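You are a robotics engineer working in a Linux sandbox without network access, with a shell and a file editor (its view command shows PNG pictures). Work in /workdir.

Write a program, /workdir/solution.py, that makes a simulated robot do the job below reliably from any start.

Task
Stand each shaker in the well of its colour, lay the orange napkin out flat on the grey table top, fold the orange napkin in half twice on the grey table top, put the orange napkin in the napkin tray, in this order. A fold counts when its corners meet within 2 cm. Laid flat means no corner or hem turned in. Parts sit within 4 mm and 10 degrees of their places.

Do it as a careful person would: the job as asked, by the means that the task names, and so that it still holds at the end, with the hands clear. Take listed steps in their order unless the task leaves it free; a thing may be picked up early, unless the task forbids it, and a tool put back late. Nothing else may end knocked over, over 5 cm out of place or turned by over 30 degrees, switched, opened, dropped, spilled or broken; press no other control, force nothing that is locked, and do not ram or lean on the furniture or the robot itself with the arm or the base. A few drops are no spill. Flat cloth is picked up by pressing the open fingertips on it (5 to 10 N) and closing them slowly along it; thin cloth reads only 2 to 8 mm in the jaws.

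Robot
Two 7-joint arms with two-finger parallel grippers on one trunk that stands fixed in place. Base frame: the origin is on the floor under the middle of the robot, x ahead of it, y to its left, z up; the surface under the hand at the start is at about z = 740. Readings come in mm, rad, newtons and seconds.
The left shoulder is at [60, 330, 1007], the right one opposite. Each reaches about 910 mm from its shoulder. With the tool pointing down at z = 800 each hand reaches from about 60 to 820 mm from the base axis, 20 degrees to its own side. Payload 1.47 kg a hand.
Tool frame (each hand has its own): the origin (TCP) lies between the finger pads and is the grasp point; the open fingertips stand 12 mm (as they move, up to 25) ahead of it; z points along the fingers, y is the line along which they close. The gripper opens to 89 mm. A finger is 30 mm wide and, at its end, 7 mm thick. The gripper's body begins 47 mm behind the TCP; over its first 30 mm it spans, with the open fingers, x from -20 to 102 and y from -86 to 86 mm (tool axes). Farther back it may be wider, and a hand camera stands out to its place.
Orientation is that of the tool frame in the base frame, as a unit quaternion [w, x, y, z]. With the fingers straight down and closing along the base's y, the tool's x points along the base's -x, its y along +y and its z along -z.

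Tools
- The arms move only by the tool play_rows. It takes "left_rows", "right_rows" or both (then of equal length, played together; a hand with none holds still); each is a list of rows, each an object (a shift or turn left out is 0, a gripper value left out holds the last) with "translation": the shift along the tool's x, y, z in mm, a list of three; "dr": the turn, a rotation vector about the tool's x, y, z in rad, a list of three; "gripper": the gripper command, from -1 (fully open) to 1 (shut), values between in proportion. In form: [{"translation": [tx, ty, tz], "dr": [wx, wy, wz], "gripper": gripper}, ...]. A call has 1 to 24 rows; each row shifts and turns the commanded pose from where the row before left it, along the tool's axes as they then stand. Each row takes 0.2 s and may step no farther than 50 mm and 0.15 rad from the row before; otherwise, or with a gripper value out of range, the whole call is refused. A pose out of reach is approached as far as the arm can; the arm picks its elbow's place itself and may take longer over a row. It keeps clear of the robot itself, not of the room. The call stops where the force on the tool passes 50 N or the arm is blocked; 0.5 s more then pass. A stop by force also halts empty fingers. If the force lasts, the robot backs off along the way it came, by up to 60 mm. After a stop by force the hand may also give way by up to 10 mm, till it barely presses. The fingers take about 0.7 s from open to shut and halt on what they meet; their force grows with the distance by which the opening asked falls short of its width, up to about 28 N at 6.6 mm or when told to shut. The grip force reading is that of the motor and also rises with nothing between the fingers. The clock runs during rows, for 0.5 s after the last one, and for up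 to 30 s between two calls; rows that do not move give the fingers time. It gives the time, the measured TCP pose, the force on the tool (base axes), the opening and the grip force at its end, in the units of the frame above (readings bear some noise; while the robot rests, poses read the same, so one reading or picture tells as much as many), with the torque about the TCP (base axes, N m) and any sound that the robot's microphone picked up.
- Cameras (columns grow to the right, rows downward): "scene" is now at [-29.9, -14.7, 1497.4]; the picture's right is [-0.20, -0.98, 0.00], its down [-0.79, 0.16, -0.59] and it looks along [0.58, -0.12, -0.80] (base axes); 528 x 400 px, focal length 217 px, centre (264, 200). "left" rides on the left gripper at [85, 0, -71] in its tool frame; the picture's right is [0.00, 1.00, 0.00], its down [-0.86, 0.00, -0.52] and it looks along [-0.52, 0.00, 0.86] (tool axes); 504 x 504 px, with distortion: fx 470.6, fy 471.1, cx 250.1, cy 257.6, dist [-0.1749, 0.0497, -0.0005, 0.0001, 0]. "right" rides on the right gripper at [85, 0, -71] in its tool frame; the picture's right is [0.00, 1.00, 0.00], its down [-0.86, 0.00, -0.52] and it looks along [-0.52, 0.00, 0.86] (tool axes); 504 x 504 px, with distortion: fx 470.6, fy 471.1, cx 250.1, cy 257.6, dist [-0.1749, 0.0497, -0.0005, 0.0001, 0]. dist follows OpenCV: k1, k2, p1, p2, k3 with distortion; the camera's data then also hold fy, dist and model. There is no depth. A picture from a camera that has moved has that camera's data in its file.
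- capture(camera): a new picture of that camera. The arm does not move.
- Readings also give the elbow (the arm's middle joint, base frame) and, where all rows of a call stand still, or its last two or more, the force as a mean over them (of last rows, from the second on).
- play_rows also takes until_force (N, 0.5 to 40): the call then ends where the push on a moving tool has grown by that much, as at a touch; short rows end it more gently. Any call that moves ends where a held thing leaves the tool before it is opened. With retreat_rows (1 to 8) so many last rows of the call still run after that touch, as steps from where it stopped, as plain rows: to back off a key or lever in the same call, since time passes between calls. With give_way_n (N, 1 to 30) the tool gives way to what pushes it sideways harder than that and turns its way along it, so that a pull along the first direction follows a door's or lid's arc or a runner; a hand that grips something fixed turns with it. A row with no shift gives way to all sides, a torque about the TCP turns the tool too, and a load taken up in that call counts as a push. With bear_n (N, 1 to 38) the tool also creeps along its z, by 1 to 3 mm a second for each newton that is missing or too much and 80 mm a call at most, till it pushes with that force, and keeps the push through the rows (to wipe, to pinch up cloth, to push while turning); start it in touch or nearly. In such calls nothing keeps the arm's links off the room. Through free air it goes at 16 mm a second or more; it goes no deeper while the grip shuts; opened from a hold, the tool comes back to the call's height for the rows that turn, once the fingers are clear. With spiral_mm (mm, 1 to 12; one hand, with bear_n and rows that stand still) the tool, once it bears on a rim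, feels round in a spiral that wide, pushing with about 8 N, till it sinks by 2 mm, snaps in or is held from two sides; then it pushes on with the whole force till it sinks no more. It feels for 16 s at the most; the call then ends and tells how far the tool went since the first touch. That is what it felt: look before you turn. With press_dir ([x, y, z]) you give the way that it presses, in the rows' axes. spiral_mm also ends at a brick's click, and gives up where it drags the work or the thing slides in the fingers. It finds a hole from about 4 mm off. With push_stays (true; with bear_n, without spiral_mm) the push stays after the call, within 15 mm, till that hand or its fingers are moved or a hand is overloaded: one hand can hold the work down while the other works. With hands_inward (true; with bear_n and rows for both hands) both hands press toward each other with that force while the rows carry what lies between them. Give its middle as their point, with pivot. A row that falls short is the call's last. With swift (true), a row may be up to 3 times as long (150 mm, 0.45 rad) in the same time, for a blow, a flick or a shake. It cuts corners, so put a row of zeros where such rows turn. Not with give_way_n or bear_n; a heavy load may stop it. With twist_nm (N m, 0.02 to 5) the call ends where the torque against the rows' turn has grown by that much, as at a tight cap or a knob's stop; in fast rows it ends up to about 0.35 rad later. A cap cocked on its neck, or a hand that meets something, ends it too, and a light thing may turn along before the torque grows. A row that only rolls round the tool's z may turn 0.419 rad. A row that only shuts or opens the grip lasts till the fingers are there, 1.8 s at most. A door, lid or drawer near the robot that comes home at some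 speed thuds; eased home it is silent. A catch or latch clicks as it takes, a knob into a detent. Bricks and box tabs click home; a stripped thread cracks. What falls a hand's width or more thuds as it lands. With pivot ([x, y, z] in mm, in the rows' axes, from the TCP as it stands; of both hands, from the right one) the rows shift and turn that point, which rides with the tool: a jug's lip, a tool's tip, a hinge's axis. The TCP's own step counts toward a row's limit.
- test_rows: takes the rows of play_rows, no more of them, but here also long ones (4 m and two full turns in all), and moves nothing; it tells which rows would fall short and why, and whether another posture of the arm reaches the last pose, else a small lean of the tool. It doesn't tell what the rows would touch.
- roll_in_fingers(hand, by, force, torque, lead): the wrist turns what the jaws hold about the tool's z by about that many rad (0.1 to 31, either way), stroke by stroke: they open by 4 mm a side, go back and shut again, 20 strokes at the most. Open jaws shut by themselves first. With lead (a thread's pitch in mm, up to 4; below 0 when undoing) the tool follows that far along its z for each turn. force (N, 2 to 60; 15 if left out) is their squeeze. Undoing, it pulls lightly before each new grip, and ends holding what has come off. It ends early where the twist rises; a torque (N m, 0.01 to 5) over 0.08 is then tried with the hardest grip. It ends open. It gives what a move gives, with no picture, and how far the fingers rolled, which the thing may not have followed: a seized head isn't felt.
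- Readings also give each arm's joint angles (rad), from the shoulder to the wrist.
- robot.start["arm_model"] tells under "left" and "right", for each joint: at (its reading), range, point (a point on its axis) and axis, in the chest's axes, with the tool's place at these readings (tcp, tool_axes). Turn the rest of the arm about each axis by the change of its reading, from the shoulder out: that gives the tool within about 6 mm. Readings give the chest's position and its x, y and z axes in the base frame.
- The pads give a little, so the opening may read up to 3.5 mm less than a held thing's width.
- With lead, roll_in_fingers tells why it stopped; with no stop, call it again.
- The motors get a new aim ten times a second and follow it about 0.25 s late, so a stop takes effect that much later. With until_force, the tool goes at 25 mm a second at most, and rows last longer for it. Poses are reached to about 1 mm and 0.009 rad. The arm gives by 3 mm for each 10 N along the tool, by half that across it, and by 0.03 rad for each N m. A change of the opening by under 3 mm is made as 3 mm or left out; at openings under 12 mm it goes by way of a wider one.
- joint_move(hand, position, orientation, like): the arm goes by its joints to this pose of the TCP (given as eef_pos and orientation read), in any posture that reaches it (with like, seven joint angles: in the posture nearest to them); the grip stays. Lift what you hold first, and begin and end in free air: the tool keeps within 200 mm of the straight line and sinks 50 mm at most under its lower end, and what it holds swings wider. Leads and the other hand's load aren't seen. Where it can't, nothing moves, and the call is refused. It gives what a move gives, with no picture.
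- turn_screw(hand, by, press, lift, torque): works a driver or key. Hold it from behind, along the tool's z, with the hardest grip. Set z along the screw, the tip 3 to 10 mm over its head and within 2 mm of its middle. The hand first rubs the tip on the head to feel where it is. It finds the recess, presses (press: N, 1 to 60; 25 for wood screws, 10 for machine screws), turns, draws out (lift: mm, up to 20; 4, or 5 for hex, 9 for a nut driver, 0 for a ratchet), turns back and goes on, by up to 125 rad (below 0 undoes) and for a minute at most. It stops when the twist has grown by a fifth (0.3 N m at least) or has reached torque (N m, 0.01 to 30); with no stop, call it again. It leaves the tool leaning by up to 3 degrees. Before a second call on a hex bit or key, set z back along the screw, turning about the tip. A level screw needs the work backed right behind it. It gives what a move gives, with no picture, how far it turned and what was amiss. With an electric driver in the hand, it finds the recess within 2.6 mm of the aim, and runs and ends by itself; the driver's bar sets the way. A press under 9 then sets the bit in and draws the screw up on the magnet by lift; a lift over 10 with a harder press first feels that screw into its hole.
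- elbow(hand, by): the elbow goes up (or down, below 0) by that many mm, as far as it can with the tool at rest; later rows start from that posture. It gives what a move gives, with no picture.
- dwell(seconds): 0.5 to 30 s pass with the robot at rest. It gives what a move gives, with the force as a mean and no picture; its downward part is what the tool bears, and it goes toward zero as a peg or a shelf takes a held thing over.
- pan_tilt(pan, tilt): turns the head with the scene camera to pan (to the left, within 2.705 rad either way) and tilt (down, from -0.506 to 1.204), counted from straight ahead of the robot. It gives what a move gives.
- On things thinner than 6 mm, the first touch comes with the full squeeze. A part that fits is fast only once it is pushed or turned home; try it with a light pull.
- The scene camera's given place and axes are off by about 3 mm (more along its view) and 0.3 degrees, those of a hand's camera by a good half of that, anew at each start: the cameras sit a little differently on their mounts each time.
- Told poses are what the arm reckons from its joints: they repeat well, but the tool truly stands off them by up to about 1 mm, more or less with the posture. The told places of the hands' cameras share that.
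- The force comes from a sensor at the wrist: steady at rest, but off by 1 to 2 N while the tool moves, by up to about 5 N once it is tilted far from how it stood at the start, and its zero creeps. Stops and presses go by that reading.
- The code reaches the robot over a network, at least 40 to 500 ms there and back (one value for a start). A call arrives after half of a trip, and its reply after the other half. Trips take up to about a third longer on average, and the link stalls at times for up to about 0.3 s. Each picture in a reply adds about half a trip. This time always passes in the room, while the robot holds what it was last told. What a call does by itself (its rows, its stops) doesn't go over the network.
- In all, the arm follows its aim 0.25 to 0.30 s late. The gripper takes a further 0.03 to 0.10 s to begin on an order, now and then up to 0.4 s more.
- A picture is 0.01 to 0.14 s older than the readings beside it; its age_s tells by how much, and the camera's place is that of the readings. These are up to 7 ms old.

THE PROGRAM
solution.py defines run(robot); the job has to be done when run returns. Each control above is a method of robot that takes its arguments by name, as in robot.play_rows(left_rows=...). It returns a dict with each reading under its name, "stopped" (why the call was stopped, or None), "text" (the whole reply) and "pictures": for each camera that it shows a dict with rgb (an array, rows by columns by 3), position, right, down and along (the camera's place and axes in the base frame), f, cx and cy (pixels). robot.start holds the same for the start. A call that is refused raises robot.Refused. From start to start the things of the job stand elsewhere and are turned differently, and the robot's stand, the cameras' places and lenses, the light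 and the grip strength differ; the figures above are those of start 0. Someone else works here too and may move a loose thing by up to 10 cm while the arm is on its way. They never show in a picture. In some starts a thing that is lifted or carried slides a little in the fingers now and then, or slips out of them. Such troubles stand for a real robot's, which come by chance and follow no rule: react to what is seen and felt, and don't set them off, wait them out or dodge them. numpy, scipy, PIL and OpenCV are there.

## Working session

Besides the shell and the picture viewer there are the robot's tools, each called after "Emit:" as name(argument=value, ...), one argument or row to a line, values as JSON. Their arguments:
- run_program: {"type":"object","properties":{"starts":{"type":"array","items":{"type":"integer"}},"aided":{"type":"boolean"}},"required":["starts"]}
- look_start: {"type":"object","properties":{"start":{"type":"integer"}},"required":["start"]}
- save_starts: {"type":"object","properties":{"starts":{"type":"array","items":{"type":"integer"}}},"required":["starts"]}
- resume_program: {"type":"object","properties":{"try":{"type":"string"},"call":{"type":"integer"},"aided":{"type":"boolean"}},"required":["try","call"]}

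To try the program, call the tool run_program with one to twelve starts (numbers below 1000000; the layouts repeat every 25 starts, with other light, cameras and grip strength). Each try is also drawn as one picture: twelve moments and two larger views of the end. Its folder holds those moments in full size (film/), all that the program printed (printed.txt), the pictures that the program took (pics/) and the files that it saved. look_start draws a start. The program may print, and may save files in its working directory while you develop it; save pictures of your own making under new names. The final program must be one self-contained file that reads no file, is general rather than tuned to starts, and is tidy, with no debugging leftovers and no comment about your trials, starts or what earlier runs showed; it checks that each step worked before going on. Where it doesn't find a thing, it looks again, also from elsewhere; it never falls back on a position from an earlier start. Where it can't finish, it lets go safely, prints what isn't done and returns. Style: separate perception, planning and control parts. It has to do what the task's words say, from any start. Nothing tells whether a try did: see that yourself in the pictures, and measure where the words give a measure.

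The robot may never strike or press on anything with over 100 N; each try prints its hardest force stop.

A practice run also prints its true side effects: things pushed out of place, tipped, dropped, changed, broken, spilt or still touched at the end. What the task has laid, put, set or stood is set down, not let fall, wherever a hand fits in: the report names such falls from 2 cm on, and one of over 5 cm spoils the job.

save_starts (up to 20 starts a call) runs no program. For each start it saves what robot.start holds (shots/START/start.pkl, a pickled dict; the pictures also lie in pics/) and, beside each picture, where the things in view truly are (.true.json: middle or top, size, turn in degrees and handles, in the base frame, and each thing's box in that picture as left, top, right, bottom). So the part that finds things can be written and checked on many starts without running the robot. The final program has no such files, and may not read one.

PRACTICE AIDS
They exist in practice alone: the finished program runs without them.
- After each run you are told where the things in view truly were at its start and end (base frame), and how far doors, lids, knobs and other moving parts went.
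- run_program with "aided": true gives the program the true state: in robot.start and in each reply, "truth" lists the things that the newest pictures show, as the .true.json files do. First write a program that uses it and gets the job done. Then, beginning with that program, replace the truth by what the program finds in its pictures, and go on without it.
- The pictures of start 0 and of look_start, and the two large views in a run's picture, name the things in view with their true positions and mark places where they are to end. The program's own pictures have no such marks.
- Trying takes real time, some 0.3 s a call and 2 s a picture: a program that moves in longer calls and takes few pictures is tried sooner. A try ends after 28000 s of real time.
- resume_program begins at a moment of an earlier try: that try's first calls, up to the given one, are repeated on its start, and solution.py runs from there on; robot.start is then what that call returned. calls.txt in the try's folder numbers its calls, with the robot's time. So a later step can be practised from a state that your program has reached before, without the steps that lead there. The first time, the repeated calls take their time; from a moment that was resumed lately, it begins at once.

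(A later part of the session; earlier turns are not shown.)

```bash
cd /workdir && ls && wc -l src/*.py && cat build.sh && cat src/a_head.py && cat src/i_run.py && cat exp/r1.py && cat exp/dbg.py
```

```text
__pycache__
build.sh
camlib.py
curl.py
ed.py
exp
heaps.py
last.sh
lay.py
lg.sh
lg2.sh
lg3.sh
lo.py
m0.png
m1.png
m2.png
mont.py
offl.py
pics
r.png
runs
shots
show.py
solution.py
src
src_bak1
src_bak2
src_bak3
src_bak4
src_bak5
src_bak6
src_bak7
start0
t1.py
t10.py
t11.py
t12.py
t13.py
t2.py
t20.py
t21.py
t22.py
t3.py
t4.py
t5.py
t6.py
t7.py
t8.py
t9.py
   223 src/a_head.py
   345 src/b_percep.py
   201 src/c_napkin.py
   282 src/d_plan.py
   374 src/e_clothplan.py
   206 src/f_control.py
   239 src/g_shakers.py
   351 src/h_cloth.py
    21 src/i_run.py
   112 src/lib0.py
  2354 total
#!/bin/bash
cd /workdir; cat src/[a-y]_*.py "$@" > solution.py; python3 -m py_compile solution.py; date
"""Stand the shakers in their wells, spread the napkin, fold it twice and lay it in the tray.

Lengths are in mm, angles in rad, forces in N; places are in the base frame unless named otherwise.
The file has five parts: geometry, perception, planning, control and the job's steps.
"""
import copy
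import math
from dataclasses import dataclass, field, replace
from functools import lru_cache
from itertools import permutations, product, zip_longest

import cv2
import numpy as np
from scipy import ndimage
from scipy.optimize import linear_sum_assignment
from scipy.spatial import KDTree
from scipy.spatial.transform import Rotation

HANDS = ("left", "right")
TABLE_Z, TABLE_DEPTH = 740.0, 718.0

COLOURS = ("red", "yellow", "green", "black", "blue")   # the wells' order along the stand
SHAKER_RADIUS, SHAKER_HEIGHT = 18.0, 64.0
CAP_HOLE_CIRCLE = 8.0                                   # radius on which six of a cap's seven holes lie
FILLING_SIZE, FILLING_OFFSET = (50.0, 34.0), 5.0        # the filling's middle lies this far toward the foot
STAND_SIZE = (288.0, 60.0)
STAND_TOP = TABLE_Z + 22.0
WELL_PITCH, WELL_RADIUS, RING_RADIUS = 56.0, 19.0, 25.3
WELL_FLOOR = TABLE_Z + 8.0
TRAY_SIZE, TRAY_WALL = (196.0, 196.0), 8.0
TRAY_RIM, TRAY_FLOOR = TABLE_Z + 24.0, TABLE_Z + 5.0
NAPKIN_SIDE = 273.0

FULL_GAP = 89.0
CAMERA_IN_TOOL = np.array([85.0, 0.0, -71.0])
CAMERA_PITCH = 0.546                                    # at this tilt of the tool its camera looks straight down
UP = np.array([0.0, 0.0, 1.0])


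class Trouble(Exception):
    """A step did not work out as planned."""


# ======================================================================================================
# Geometry
# ======================================================================================================

def norm(v):
    return float(np.linalg.norm(v))


def unit(v):
    v = np.asarray(v, float)
    return v / (np.linalg.norm(v) + 1e-12)


def heading(angle):
    return np.array([math.cos(angle), math.sin(angle)])


def azimuth(v):
    return math.atan2(v[1], v[0])


def left_of(v):
    return np.array([-v[1], v[0]])


def wrap(angle, period=2 * math.pi):
    return (angle + period / 2) % period - period / 2


def at_height(xy, z):
    """Points of the plan, given a height."""
    xy = np.asarray(xy, float)[..., :2]
    return np.concatenate([xy, np.full(xy.shape[:-1] + (1,), float(z))], axis=-1)


def turn_matrix(vector):
    return Rotation.from_rotvec(vector).as_matrix()


def turn_vector(matrix):
    return Rotation.from_matrix(matrix).as_rotvec()


def tool_frame(yaw, tilt=0.0):
    """Tool axes with the fingers down and the camera's side toward yaw; tilt swings the tips toward yaw."""
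    out = at_height(heading(yaw), 0.0)
    z = out * math.sin(tilt) - UP * math.cos(tilt)
    x = out * math.cos(tilt) + UP * math.sin(tilt)
    return np.column_stack([x, np.cross(z, x), z])


def leaned(frame, toward, angle):
    """The frame with the tool's back end leaned toward a direction of the plan."""
    return turn_matrix(angle * at_height(left_of(unit(toward)), 0.0)) @ frame


def closing_yaw(direction, near):
    """Of the two yaws at which the fingers close along this direction, the one nearest to a given yaw."""
    return near + wrap(azimuth(direction) + math.pi / 2 - near, math.pi)


def fingertip_pose(xy, height, frame):
    """The tool pose that has the shut fingers' tips at this height over the table."""
    return at_height(xy, TABLE_Z + height) - tip_length(0.0) * frame[:, 2], frame


def camera_pose(place, yaw=0.0, tilt=CAMERA_PITCH):
    """The tool pose that brings the hand's camera to this place."""
    frame = tool_frame(yaw, tilt)
    return np.asarray(place, float) - frame @ CAMERA_IN_TOOL, frame


def tip_length(gap):
    """How far the fingertips stand ahead of the TCP; the fingers swing on links."""
    return math.sqrt(61.6 ** 2 - (gap / 2 - 6.0) ** 2) - 36.1


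def gripper_boxes(gap):
    """The gripper as boxes (low corner, high corner) in the tool frame; the fingers' boxes come first."""
    tip, inner = tip_length(gap), gap / 2
    elbow_y, elbow_z = np.interp(gap, [0, 44, 89], [54, 73, 87]), np.interp(gap, [0, 44, 89], [-35, -46, -64])
    half = [((-16, inner, tip - 9), (16, inner + 7.5, tip)),
            ((-16, inner, tip - 40), (16, inner + 14.5, tip - 8)),
            ((-16, inner + 1, -50), (16, inner + 17, tip - 40)),
            ((-16, max(inner - 10, 0), -50), (16, inner + 1, tip - 50))]
    for share in (0.33, 0.66, 1.0):
        y = inner + 17 + share * (elbow_y - inner - 17)
        z = tip - 44 + (share - 0.33) * (elbow_z - tip + 44)
        half.append(((-9, y - 16, z - 22), (9, y, z)))
    boxes = []
    for low, high in half:
        boxes += [(low, high), ((low[0], -high[1], low[2]), (high[0], -low[1], high[2]))]
    boxes += [((-26, -53, -100), (26, 53, -47)), ((-38, -50, -250), (38, 50, -100)),
              ((-58, -16, -121), (-30, 16, -79)), ((72, -14, -101), (109, 14, -64))]
    return [(np.array(low, float), np.array(high, float)) for low, high in boxes]


@dataclass
class Slab:
    """An upright box on the table, such as the stand or the tray."""
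    centre: np.ndarray
    yaw: float
    size: tuple
    top: float

    def point(self, along, across=0.0):
        axis = heading(self.yaw)
        return self.centre + along * axis + across * left_of(axis)

    def outline(self):
        """Points all round its edge."""
        shares = np.linspace(-0.5, 0.5, 17)
        return np.array([self.point(*np.multiply(pair, self.size)) for share in shares for end in (-0.5, 0.5)
                         for pair in ((share, end), (end, share))])

    def moved(self, shift, turn):
        return replace(self, centre=self.centre + shift, yaw=self.yaw + turn)

    def distance(self, xy):
        """Signed distance in the plan from the outline."""
        axis = heading(self.yaw)
        offset = np.asarray(xy)[..., :2] - self.centre
        over = np.abs(np.stack([offset @ axis, offset @ left_of(axis)], -1)) - np.array(self.size) / 2
        return np.linalg.norm(np.maximum(over, 0), axis=-1) + np.minimum(over.max(-1), 0)


@dataclass
class Quad:
    """A four-sided outline in the plan; its corners run anticlockwise, side k from corner k to corner k + 1."""
    corners: np.ndarray

    @property
    def centre(self):
        return self.corners.mean(0)

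    @property
    def sides(self):
        return np.roll(self.corners, -1, 0) - self.corners

    @property
    def lengths(self):
        return np.linalg.norm(self.sides, axis=1)

    def facing(self, direction):
        """The same outline, numbered so that side 0 is the one that faces this direction."""
        first = np.argmax([-left_of(unit(side)) @ direction for side in self.sides])
        return Quad(np.roll(self.corners, -first, 0))

    def diagonal(self, k):
        """The direction in which corner k points."""
        return unit(self.corners[k] - self.corners[k - 2])


def well_of(stand, colour):
    return stand.point((COLOURS.index(colour) - 2) * WELL_PITCH)


class Grid:
    """A raster over the plan; rows run along x and columns along y."""

    def __init__(self, low, high, step):
        self.low, self.step = np.array(low, float), float(step)
        axes = [np.arange(a, b + step / 2, step) for a, b in zip(low, high)]
        self.xy = np.stack(np.meshgrid(*axes, indexing="ij"), -1)
        self.shape = self.xy.shape[:2]

    @classmethod
    def around(cls, centre, half, step):
        return cls(np.asarray(centre)[:2] - half, np.asarray(centre)[:2] + half, step)

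    def place(self, cells):
        return self.low + np.asarray(cells, float) * self.step

    def read(self, layer, xy, order=1):
        """The layer's values at points of the plan; zero outside the raster."""
        cells = (np.asarray(xy, float)[..., :2] - self.low) / self.step
        values = ndimage.map_coordinates(layer.astype(np.float32), cells.reshape(-1, 2).T, order=order)
        return values.reshape(cells.shape[:-1])




# ---- the whole job -----------------------------------------------------------------------------------

def run(robot):
    arms, world = Arms(robot), World()
    steps = [(stand_shakers, "standing each shaker in its well"),
             (do_napkin, "laying the napkin flat, folding it twice and putting it in the tray"),
             (stand_shakers, "checking that the shakers are still in their wells")]
    try:
        for hand in HANDS:
            arms.swing(hand, *REST[hand])
        while steps:
            steps[0][0](arms, world)
            steps.pop(0)
        arms.rest()
    except (Trouble, robot.Refused) as trouble:
        print(f"Giving up: {trouble}. Not done: " + "; ".join(what for _, what in steps))
        for hand in HANDS:
            arms.set_gap(FULL_GAP if arms.position(hand)[2] > TRAVEL_Z else RELEASE_GAP, hand)
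        arms.lift(60.0, *HANDS)
_run0 = run
def run(robot):
    try:
        if robot.start['t'] < 1:
            return _run0(robot)
        arms, world = Arms(robot), World()
        survey(arms, world)
        do_napkin(arms, world)
        arms.rest()
    except Exception as t:
        print('TROUBLE', traceback.format_exc()[-700:])


import functools, inspect, traceback
_ARMS = [None]
def print(*a):
    with open('log.txt', 'a') as f:
        f.write(('%6.1f ' % _ARMS[0].readings['t'] if _ARMS[0] else '') + ' '.join(str(x) for x in a) + '\n')
def dsave(name, im):
    im = np.asarray(im)
    if im.dtype != np.uint8:
        im = (np.clip(im, 0, 1) * 255).astype(np.uint8)
    if im.ndim == 3:
        im = im[..., ::-1]
    cv2.imwrite(name, im[::-1, ::-1])
np.set_printoptions(suppress=True, precision=1, linewidth=250, legacy='1.25')
def tr(arms, label=''):
    for t in arms.readings.get('truth') or []:
        if t['name'] == 'orange napkin':
            c = np.array(t['own_corners'])
            D = lambda i, j: int(round(norm(c[i] - c[j])))
            print('   TRUTH', label, c.astype(int).tolist(), t.get('lies_open'), t.get('top_z'), 'sides', [D(k, (k + 1) % 4) for k in range(4)], 'diag', D(0, 2), D(1, 3))
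            return c
def st(arms, label):
    print(label, arms.readings.get('stopped'), *[(h[0], arms.position(h), arms.gap(h), arms.force(h)) for h in HANDS])
def draw(n, name, s=1.0):
    im=(np.clip(n.colours,0,1)*255).astype(np.uint8)[::-1,::-1,::-1].copy()
    def px(p):
        c=(np.array(p[:2])-n.grid.low)/n.grid.step
        return int(round((n.grid.shape[1]-1-c[1])*s)),int(round((n.grid.shape[0]-1-c[0])*s))
    for p in n.outline[::4]: cv2.circle(im,px(p),0,(255,255,0),-1)
    for p in n.quad.corners: cv2.circle(im,px(p),2,(255,0,0),-1)
    for c in n.corners:
        cv2.line(im,px(c.tip+4*c.outward),px(c.tip+15*c.outward),(0,255,0) if c.quality>.4 else (0,0,255),1)
        cv2.putText(im,'%d'%(c.quality*100),px(c.tip+22*c.outward+[0,8]),0,0.4,(0,0,0),1)
    r0, c0 = np.array(px(n.outline.max(0) + 45))[::-1].clip(0); r1, c1 = np.array(px(n.outline.min(0) - 45))[::-1]
    im = im[r0:r1, c0:c1].copy()
    cv2.putText(im, name[:-4], (2, 12), 0, 0.45, (255, 0, 0), 1)
    cv2.imwrite(name, im)
_init0 = Arms.__init__
def _init(self, robot):
    _init0(self, robot); _ARMS[0] = self; self.calls = 0
Arms.__init__ = _init
_take0 = Arms._take
def _take(self, reply):
    self.calls += 1
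    s = reply.get('stopped')
    r = _take0(self, reply)
    if s and 'changed by as much' not in s: print('   STOPPED', s[:200])
    if 'short' in reply.get('text', ''): print('   SHORT', [l[:260] for l in reply['text'].split('\n') if 'short' in l])
    return r
Arms._take = _take
_n0 = Napkin.__init__
def _n(self, *a, **k):
    _n0(self, *a, **k)
    who = inspect.stack()[1].function
    name = 'n%04d%s.png' % (_ARMS[0].readings['t'], '' if who == 'view_napkin' else 'c' if who != '<listcomp>' else 'lr'[int(self.eye[1] < self.centre[1])] + 'c')
    draw(self, name)
    print('  ', name, 'area %.3f' % self.spread, 'cut' if self.cut_off else '', 'len', self.quad.lengths, 'gaps', self.corner_gaps(), 'dents', self.dents(), 'rum %d' % self.rumpling(), 'mid', self.quad.centre,
          [(c.tip.round().astype(int).tolist(), round(c.quality, 2)) for c in self.corners if c.quality > .25])
    if inspect.stack()[1].function == 'view_napkin': tr(_ARMS[0])
Napkin.__init__ = _n
def _trace(name, result=False):
    f = globals().get(name)
    if f is None: return
    @functools.wraps(f)
    def g(*a, **k):
        if not result: print('>', name, 'call', _ARMS[0].calls, [x for x in a if isinstance(x, (str, int, float, TouchUp))])
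        r = f(*a, **k)
        if result: print('=', name, str(r).replace('\n', '')[:420])
        return r
    globals()[name] = g
for _f in 'stand_shakers bring_home slide_stand stand_up put_aside hang_and_lay take_corner touch_up bend_back slide_napkin draw_out let_go make_fold flip_over put_in_tray'.split(): _trace(_f)
for _f in 'survey find_tray plan_work_area plan_spread pull_taut without_camera_error corner_shift corner_flaws plan_touch_ups hem_crossing'.split(): _trace(_f, True)
_rub0 = Arms.rub
def _rub(self, strokes, force):
    _rub0(self, strokes, force)
    print('   rub', *[(h[0], s.gaps, self.position(h), self.gap(h), self.force(h)) for h, s in strokes.items()])
Arms.rub = _rub
_cc0 = Arms.carry_cloth
def _cc(self, waypoints, pace):
    try: _cc0(self, waypoints, pace)
    finally: print('   carry', *[(h[0], self.position(h) - p[0], self.gap(h)) for h, p in waypoints[-1].items()])
Arms.carry_cloth = _cc
import os
RUN = int(os.path.basename(os.getcwd())[:3]) if os.path.basename(os.getcwd())[:3].isdigit() else 0
def snap(arms, hand, label):
    arms.look(hand); print(label, 'gap', arms.gap(hand)); tr(arms, label)
_cc1 = Arms.carry_cloth
def _cc2(self, waypoints, pace):
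    _cc1(self, waypoints, pace)
    if SPY and inspect.stack()[1].function in ('put_in_tray',):
        self.look(list(waypoints[0])[0]); tr(self, 'carried')
Arms.carry_cloth = _cc2
SPY = True
```

```bash
cd /workdir && cat src/h_cloth.py
```

```text
# ---- napkin ------------------------------------------------------------------------------------------

ROUNDS = 24


def look_down(arms, xy, height=500.0, yaw=0.0):
    """A picture from above this place, by the hand on its side."""
    hand = "left" if xy[1] > 0 else "right"
    place = at_height(xy - 0.1 * height * heading(yaw), TABLE_Z + height)
    arms.travel({hand: camera_pose(place, yaw), other_hand(hand): REST[other_hand(hand)]}, FULL_GAP)
    return arms.look(hand)


def locate_tray(arms, world):
    if tray := find_tray([look_down(arms, world.tray.centre)], world.table):
        world.tray = tray
    else:
        survey(arms, world)


def view_napkin(arms, world, yaw=0.0):
    """A top view of the whole napkin; where it isn't in view, it is looked for again."""
    for height in (500.0, 530.0, 560.0, 560.0):
        z = TABLE_Z + world.floor(world.napkin) + 1.5 + 2.5 * world.folds
        try:
            napkin = Napkin(look_down(arms, world.napkin, height, yaw), Grid.around(world.napkin, 290, 1.0), z)
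        except Trouble:
            survey(arms, world)
            continue
        world.napkin = napkin.outline.min(0) / 2 + napkin.outline.max(0) / 2
        if not napkin.cut_off:
            return napkin
    raise Trouble("the napkin is not wholly in view")


def measure_napkin(arms, world):
    """A top view of the napkin, and its quad free of the camera's error."""
    yaws = (-0.9, 0.9)
    centre, views = world.napkin, []
    for yaw in yaws:
        world.napkin = centre
        views.append(view_napkin(arms, world, yaw=yaw))
    if norm(views[0].centre - views[1].centre) > 9.0:
        raise Trouble("the napkin has been moved")
    return views[1], without_camera_error([view.quad for view in views], yaws)


def take_corner(arms, world, napkin, hand, corner, yaw, drawing=False):
    """Pinch one layer at a corner, after a close look at it. Returns how far in from the tip it is held."""
    kind = "top layer" if world.folds or napkin.spread > 0.8 else "all layers"
    for _ in range(3):
        arms.hover({hand: edge_pinch(corner.tip, corner.outward, yaw, TIP_PINCHES[kind], 1)})
        close = Napkin(arms.look(hand), Grid.around(corner.tip, 90, 0.7), napkin.z)
        seen = [c for c in close.corners if norm(c.tip - corner.tip) < 45 and c.outward @ corner.outward > 0.7]
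        corner = max(seen, key=lambda c: c.quality - norm(c.tip - corner.tip) / 100, default=corner)
        if np.linalg.norm(close.outline - corner.tip, axis=1).min() > 12.0:
            raise Trouble("the napkin's corner is not where it lay")
        pinch = edge_pinch(corner.tip, corner.outward, closing_yaw(corner.outward, yaw), TIP_PINCHES[kind], 1, drawing)
        if pinch_cost(world, hand, pinch.start, pinch.yaw) == math.inf:
            raise Trouble("the napkin's corner cannot be taken where it now lies")
        arms.touch_down({hand: pinch}, world.floor(pinch.start))
        arms.rub({hand: pinch}, 8.0)
        if arms.holds_cloth(hand, 1.3):
            arms.lift(8.0, hand)
            return TIP_PINCHES[kind][1]
        arms.rub({hand: pinch.reverse()}, 4.0)
        kind = "deeper"
    raise Trouble(f"the {hand} hand gets no hold on the napkin's corner")


def hem_poses(middle, yaw, span, height, yaws):
    """Both hands' poses at the ends of a held hem that lies square to this yaw."""
    return {hand: reaching_pose(hand, middle + SIDES[hand] * span / 2 * left_of(heading(yaw)), height, tool_frame(yaws[hand]))
            for hand in HANDS}


def pull_taut(arms, middle, yaw, span, yaws):
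    """Part the hands by steps till the hem between them is taut. Returns the span at which it is just straight."""
    def tension():
        arms.move({hand: [Step(*pose), Step(rows=3)] for hand, pose in hem_poses(middle, yaw, span, 330.0, yaws).items()})
        return (arms.force("right") - arms.force("left"))[:2] @ left_of(heading(yaw)) / 2

    slack = tension()
    while span < NAPKIN_SIDE - 10 and all(map(arms.holds_cloth, HANDS)):
        span += 10.0
        pull = tension() - slack
        if pull > 1.2:
            return span - 2.0 - 1.5 * pull
    return span


def hang_and_lay(arms, world, napkin, plan):
    """Take two corners, let the napkin hang from them and draw it down onto the work area."""
    area = world.work_area
    first, second = plan.corners
    arms.make_way(second, plan.corners[first].tip)
    depths = {first: take_corner(arms, world, napkin, first, plan.corners[first], plan.yaws[first])}
    arms.carry_cloth([{first: aside_pose(arms.fingertips(first)[:2], arms.pose(first)[1], corner_point(plan.corners[second]))}], 25.0)
    depths[second] = take_corner(arms, world, napkin, second, plan.corners[second], plan.yaws[second], drawing=True)
    tips = {hand: arms.fingertips(hand)[:2] for hand in HANDS}
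    away, aside = unit(tips[first] - tips[second]), arms.pose(first)[1]

    span = np.clip(norm(tips[first] - tips[second]), 180.0, 200.0)
    apart = np.clip(span - norm(tips[first] - tips[second]), 0.0, 40.0)
    start, start_yaw = (tips[first] + tips[second]) / 2, azimuth(tips["left"] - tips["right"]) - math.pi / 2
    hang = area.point(-plan.lead * 40.0)
    way = [{first: fingertip_pose(tips[first] + 0.75 * apart * away, 40.0, aside),
            second: fingertip_pose(tips[second] - 0.25 * apart * away, 40.0, arms.pose(second)[1])}]
    for share, height in ((0.33, 170.0), (0.66, 280.0), (1.0, 330.0)):
        yaws = {hand: plan.yaws[hand] + share * (plan.laid_yaws[hand] - plan.yaws[hand]) for hand in HANDS}
        way.append(hem_poses(start + share * (hang - start), start_yaw + share * wrap(area.yaw - start_yaw), span, height, yaws))
    arms.carry_cloth(way, 30.0)
    span = pull_taut(arms, hang, area.yaw, span, plan.laid_yaws)

    length = 0.5 * span + 115.0
    way = [hem_poses(area.point(plan.lead * (length - 122.0 - before)), area.yaw, span, max(height, 4.0), plan.laid_yaws)
           for before, height in laying_way(length, 65.0)]
    arms.carry_cloth(way[:1], 25.0)
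    arms.carry_cloth(way[1:], 20.0)
    for hand in HANDS:
        arms.feel_down(hand, TABLE_Z + 15.0, 3.0)
    gap = max(depths.values()) + 8.0
    arms.rub({hand: Stroke(np.zeros(2), (gap / 2 + 2.0) * laid_outward(area, hand, plan.lead), plan.laid_yaws[hand], (0.0, gap))
              for hand in HANDS}, 6.0)
    arms.lift(30.0, *HANDS)
    world.napkin, world.touch_ups = area.centre, []


def inspect_corners(arms, napkin):
    """How far each corner of the open napkin is turned in and how high it stands, as seen from both sides."""
    across = -unit(napkin.quad.sides[0])
    arms.travel({hand: (at_height(napkin.centre + SIDES[hand] * 165.0 * across, TABLE_Z + 350.0), tool_frame(azimuth(SIDES[hand] * across)))
                 for hand in HANDS}, FULL_GAP)
    views = [Napkin(arms.look(hand), napkin.grid, napkin.z) for hand in HANDS]
    if any(view.cut_off or np.abs(view.quad.corners - napkin.quad.corners).max() > 14.0 for view in views):
        raise Trouble("the napkin has been moved")
    return corner_flaws(views, napkin.quad)


def bend_back(arms, hand, corner, outward, yaw):
    """Take a tip that curls up and turn it inward like a page: held upright, it is thereby bent the other way."""
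    def at(depth, height, **options):
        return Step(*fingertip_pose(corner - depth * outward, height, tool_frame(yaw)), **options)

    arms.move({hand: [at(20, 30, gap=48.0), at(20, 4, rows=3), Step(gap=10.0, rows=2), Step(gap=0.0), Step()]})
    if arms.holds_cloth(hand):
        way = [at(*point) for point in BEND_WAY] + [Step(rows=4)] + [at(*point) for point in BEND_WAY[3:0:-1]]
        arms.move({hand: way + [at(40, 44)]}, pace=14.0)
    arms.move({hand: [Step(gap=16.0), at(0, 45), at(-5, 70)]}, pace=14.0)


def touch_up(arms, world, napkin, job):
    """Work on a corner of the open napkin, after a close look at it; one that cannot be reached is left."""
    k, quad, outward = job.corner, napkin.quad, napkin.quad.diagonal(job.corner)
    cost, hand, yaw = corner_pinch(world, quad, k)
    if cost < math.inf:
        arms.make_way(other_hand(hand), quad.corners[k])
        arms.hover({hand: smoothing_stroke(quad.corners[k], outward, yaw, 0.0)})
        corner = hem_crossing(arms.look(hand), quad, k, napkin.z)
        if job.kind == "bend":
            bend_back(arms, hand, corner, outward, yaw)
        else:
            stroke = (smoothing_stroke if job.kind == "stroke" else unrolling_stroke)(corner, outward, yaw, job.gap)
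            arms.touch_down({hand: stroke})
            arms.rub({hand: stroke}, 8.0)
            arms.lift(25.0, hand)
    world.touch_ups.append(job)


def slide_napkin(arms, world, napkin, hand, stroke):
    """Press the shut fingers on the napkin's leading edge and draw it along."""
    arms.make_way(other_hand(hand), min(stroke.start, stroke.end, key=lambda xy: SIDES[hand] * xy[1]))
    arms.hover({hand: stroke})
    if not napkin.is_unmoved(arms.look(hand)):
        raise Trouble("the napkin has been moved")
    arms.touch_down({hand: stroke}, 15.0)
    arms.rub({hand: stroke}, 6.0)
    arms.lift(25.0, hand)
    world.napkin = world.napkin + stroke.end - stroke.start


def trail_out(arms, world, hand):
    """Lay the napkin that hangs from one hand across the work area, so that it trails behind the hand."""
    area = world.work_area
    ahead = unit(area.point(-0.6, SIDES[hand]) - area.centre)
    frame = tool_frame(closing_yaw(ahead, arms.yaw(hand)))
    way = [reaching_pose(hand, area.centre + (160.0 - before) * ahead, max(height, 5.0), frame)
           for before, height in laying_way(330.0, 20.0)]
    arms.move({hand: [Step(*reaching_pose(hand, arms.fingertips(hand)[:2], 330.0, arms.pose(hand)[1]))]}, pace=30.0)
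    arms.move({hand: [Step(*pose) for pose in way]}, pace=24.0)
    world.napkin = area.centre


def draw_out(arms, world, napkin):
    """Lift the napkin by one tip and trail it across the work area, which bares other corners."""
    plan = plan_draw(world, napkin)
    if plan is None:
        raise Trouble("the napkin lies where no hand can take it")
    hand, tip, yaw = plan
    arms.make_way(other_hand(hand), min(tip.tip, world.work_area.point(0.0, -SIDES[hand] * 150.0), key=lambda xy: SIDES[hand] * xy[1]))
    take_corner(arms, world, napkin, hand, tip, yaw)
    world.folds, world.hangs, world.touch_ups = 0, 0, []
    trail_out(arms, world, hand)
    let_go(arms, world)


def let_go(arms, world):
    """Lay down whatever the hands still hold, and open them."""
    empty = [hand for hand in HANDS if not arms.holds_cloth(hand)]
    holding = [hand for hand in HANDS if hand not in empty]
    if empty:
        arms.set_gap(48.0, *empty)
        arms.lift(40.0, *empty)
    if len(holding) == 1 and arms.fingertips(holding[0])[2] > TABLE_Z + 35.0:
        arms.make_way(empty[0], world.work_area.point(0.0, SIDES[empty[0]] * 150.0))
        trail_out(arms, world, holding[0])
    if holding:
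        arms.move({hand: [Step(arms.position(hand) - max(arms.fingertips(hand)[2] - TABLE_Z - 10.0, 0.0) * UP)] for hand in holding}, pace=20.0)
        arms.set_gap(48.0, *holding)
        arms.lift(40.0, *holding)


def flatten(arms, world, napkin):
    """Take one step toward a flat napkin in the work area. Returns whether it lay so already."""
    offset = norm(napkin.centre - world.work_area.centre)
    if is_spread(napkin):
        jobs = plan_touch_ups(world, napkin, *inspect_corners(arms, napkin))
        cramped = any(corner_pinch(world, napkin.quad, job.corner)[0] == math.inf for job in jobs or [])
        if jobs is not None and offset > (8.0 if cramped else 40.0) and (slide := plan_slide(world, napkin)):
            slide_napkin(arms, world, napkin, *slide)
            return False
        for job in jobs or []:
            touch_up(arms, world, napkin, job)
        if jobs:
            return False
        if jobs is not None and not wavy_corners(napkin, 8.0 + min(world.hangs, 3)).any():
            return True
    if world.hangs < (5 if napkin.spread > 0.7 else 3) and (plan := plan_spread(world, napkin)):
        world.hangs += 1
        hang_and_lay(arms, world, napkin, plan)
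    elif offset > 100.0 and (slide := plan_slide(world, napkin)):
        slide_napkin(arms, world, napkin, *slide)
    else:
        draw_out(arms, world, napkin)
    return False


def make_fold(arms, world, napkin, fold):
    """Make the first fold."""
    middle = np.mean([pinch.start for pinch in fold.pinches.values()], axis=0)
    arms.hover(fold.pinches)
    if not napkin.is_unmoved(arms.look("left")):
        raise Trouble("the napkin has been moved")
    arms.touch_down(fold.pinches)
    arms.rub(fold.pinches, 8.0)
    if not all(map(arms.holds_cloth, HANDS)):
        arms.rub({hand: pinch.reverse() for hand, pinch in fold.pinches.items()}, 4.0)
        raise Trouble("the fingers get no hold on the line of the fold")

    ahead = heading(azimuth(fold.lead) + fold.turn)

    def poses(point, height, turn, lean=0.0):
        spin = turn_matrix(turn * UP)[:2, :2]
        return {hand: reaching_pose(hand, point + spin @ (pinch.start - middle), height, leaned(tool_frame(pinch.yaw + turn), ahead, lean))
                for hand, pinch in fold.pinches.items()}

    way = [poses(fold.end - before * ahead, max(height, 8.0), fold.turn, fold.lean * np.interp(height, (0, 25, 55), (1, 0.67, 0)))
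           for before, height in laying_way(FOLD_HANG, 50.0)]
    arms.carry_cloth([poses(middle, FOLD_HANG + 15.0, 0.0), way[0]], 20.0)
    arms.carry_cloth(way[1:], 16.0)
    leaving = [poses(fold.end + beyond * ahead, height, fold.turn, fold.lean) for beyond, height in ((28.0, 22.0), (36.0, 60.0))]
    arms.move({hand: [Step(gap=18.0), Step(rows=2), *(Step(*waypoint[hand]) for waypoint in leaving)] for hand in HANDS}, pace=10.0)
    world.napkin, world.closed, world.folds, world.hangs = fold.end - 50.0 * ahead, ahead, 1, 0


def sweep_up(arms, world, napkin, hand, pinch, thickness):
    """Take all layers at an edge of the folded napkin; in the jaws they must read this thick."""
    arms.make_way(other_hand(hand), napkin.centre)
    arms.hover({hand: pinch})
    if not napkin.is_unmoved(arms.look(hand)):
        raise Trouble("the napkin has been moved")
    arms.touch_down({hand: pinch}, world.floor(pinch.start))
    arms.rub({hand: pinch}, 9.0)
    world.misses = 0 if arms.holds_cloth(hand, thickness) else world.misses + 1
    if world.misses:
        arms.rub({hand: pinch.reverse()}, 4.0)
        raise Trouble("the fingers do not hold all layers of the napkin")


def flip_over(arms, world, napkin, flip):
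    """Make the second fold; before the end is laid down, a look shows where the other end now lies."""
    hand = flip.hand
    sweep_up(arms, world, napkin, hand, flip.pinch, 3.5)
    arms.carry_cloth([{hand: flip.pose(*point)} for point in FLIP_RISE], 14.0)
    arms.move({hand: [Step()]})
    shift = flip.correction(corner_shift(arms.look(hand), flip.strip, [2, 3], napkin.z))
    arms.carry_cloth([{hand: (position + shift, frame)} for position, frame in (flip.pose(*point) for point in FLIP_FALL)], 14.0)
    arms.move({hand: [Step(position + shift, frame, gap, rows=2) for position, frame, gap in flip.leaving()]}, pace=10.0)
    world.napkin, world.closed, world.folds = flip.strip.centre + NAPKIN_SIDE / 4 * flip.ahead, unit(world.closed - flip.ahead), 2


def put_in_tray(arms, world, napkin, plan):
    """Slide the folded napkin over the tray's rim by its closed corner; lifted clear, it would fall open."""
    hand, pinch, ways = plan
    sweep_up(arms, world, napkin, hand, pinch, 1.3)
    for way in ways:
        arms.carry_cloth([{hand: pose} for pose in way], 16.0)
    arms.move({hand: [Step(gap=24.0), Step(rows=2)]})
    arms.lift(60.0, hand)
    world.napkin = world.tray.centre


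def napkin_round(arms, world):
    """Look, and do what is due next for the napkin. Returns whether it lies folded in the tray."""
    if world.folds:
        locate_tray(arms, world)
    napkin = view_napkin(arms, world)
    if is_spread(napkin):
        world.folds = 0
    if world.folds and not is_folded(napkin, world.folds):
        draw_out(arms, world, napkin)
    elif not world.folds and not flatten(arms, world, napkin):
        pass
    elif world.folds < 2:
        napkin, quad = measure_napkin(arms, world)
        plan, make = ((plan_first_fold, make_fold), (plan_second_fold, flip_over))[world.folds]
        if fold := plan(world, quad):
            make(arms, world, napkin, fold)
        else:
            draw_out(arms, world, napkin)
    elif is_in_tray(world, napkin):
        return True
    elif plan := plan_tray_move(world, napkin):
        put_in_tray(arms, world, napkin, plan)
    else:
        draw_out(arms, world, napkin)
    return False


def do_napkin(arms, world):
    world.work_area = plan_work_area(world)
    for _ in range(ROUNDS):
        try:
            if napkin_round(arms, world):
                return
        except Trouble as trouble:
            print(f"Trying again: {trouble}")
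            let_go(arms, world)
    raise Trouble("the napkin does not get folded and into the tray")
```

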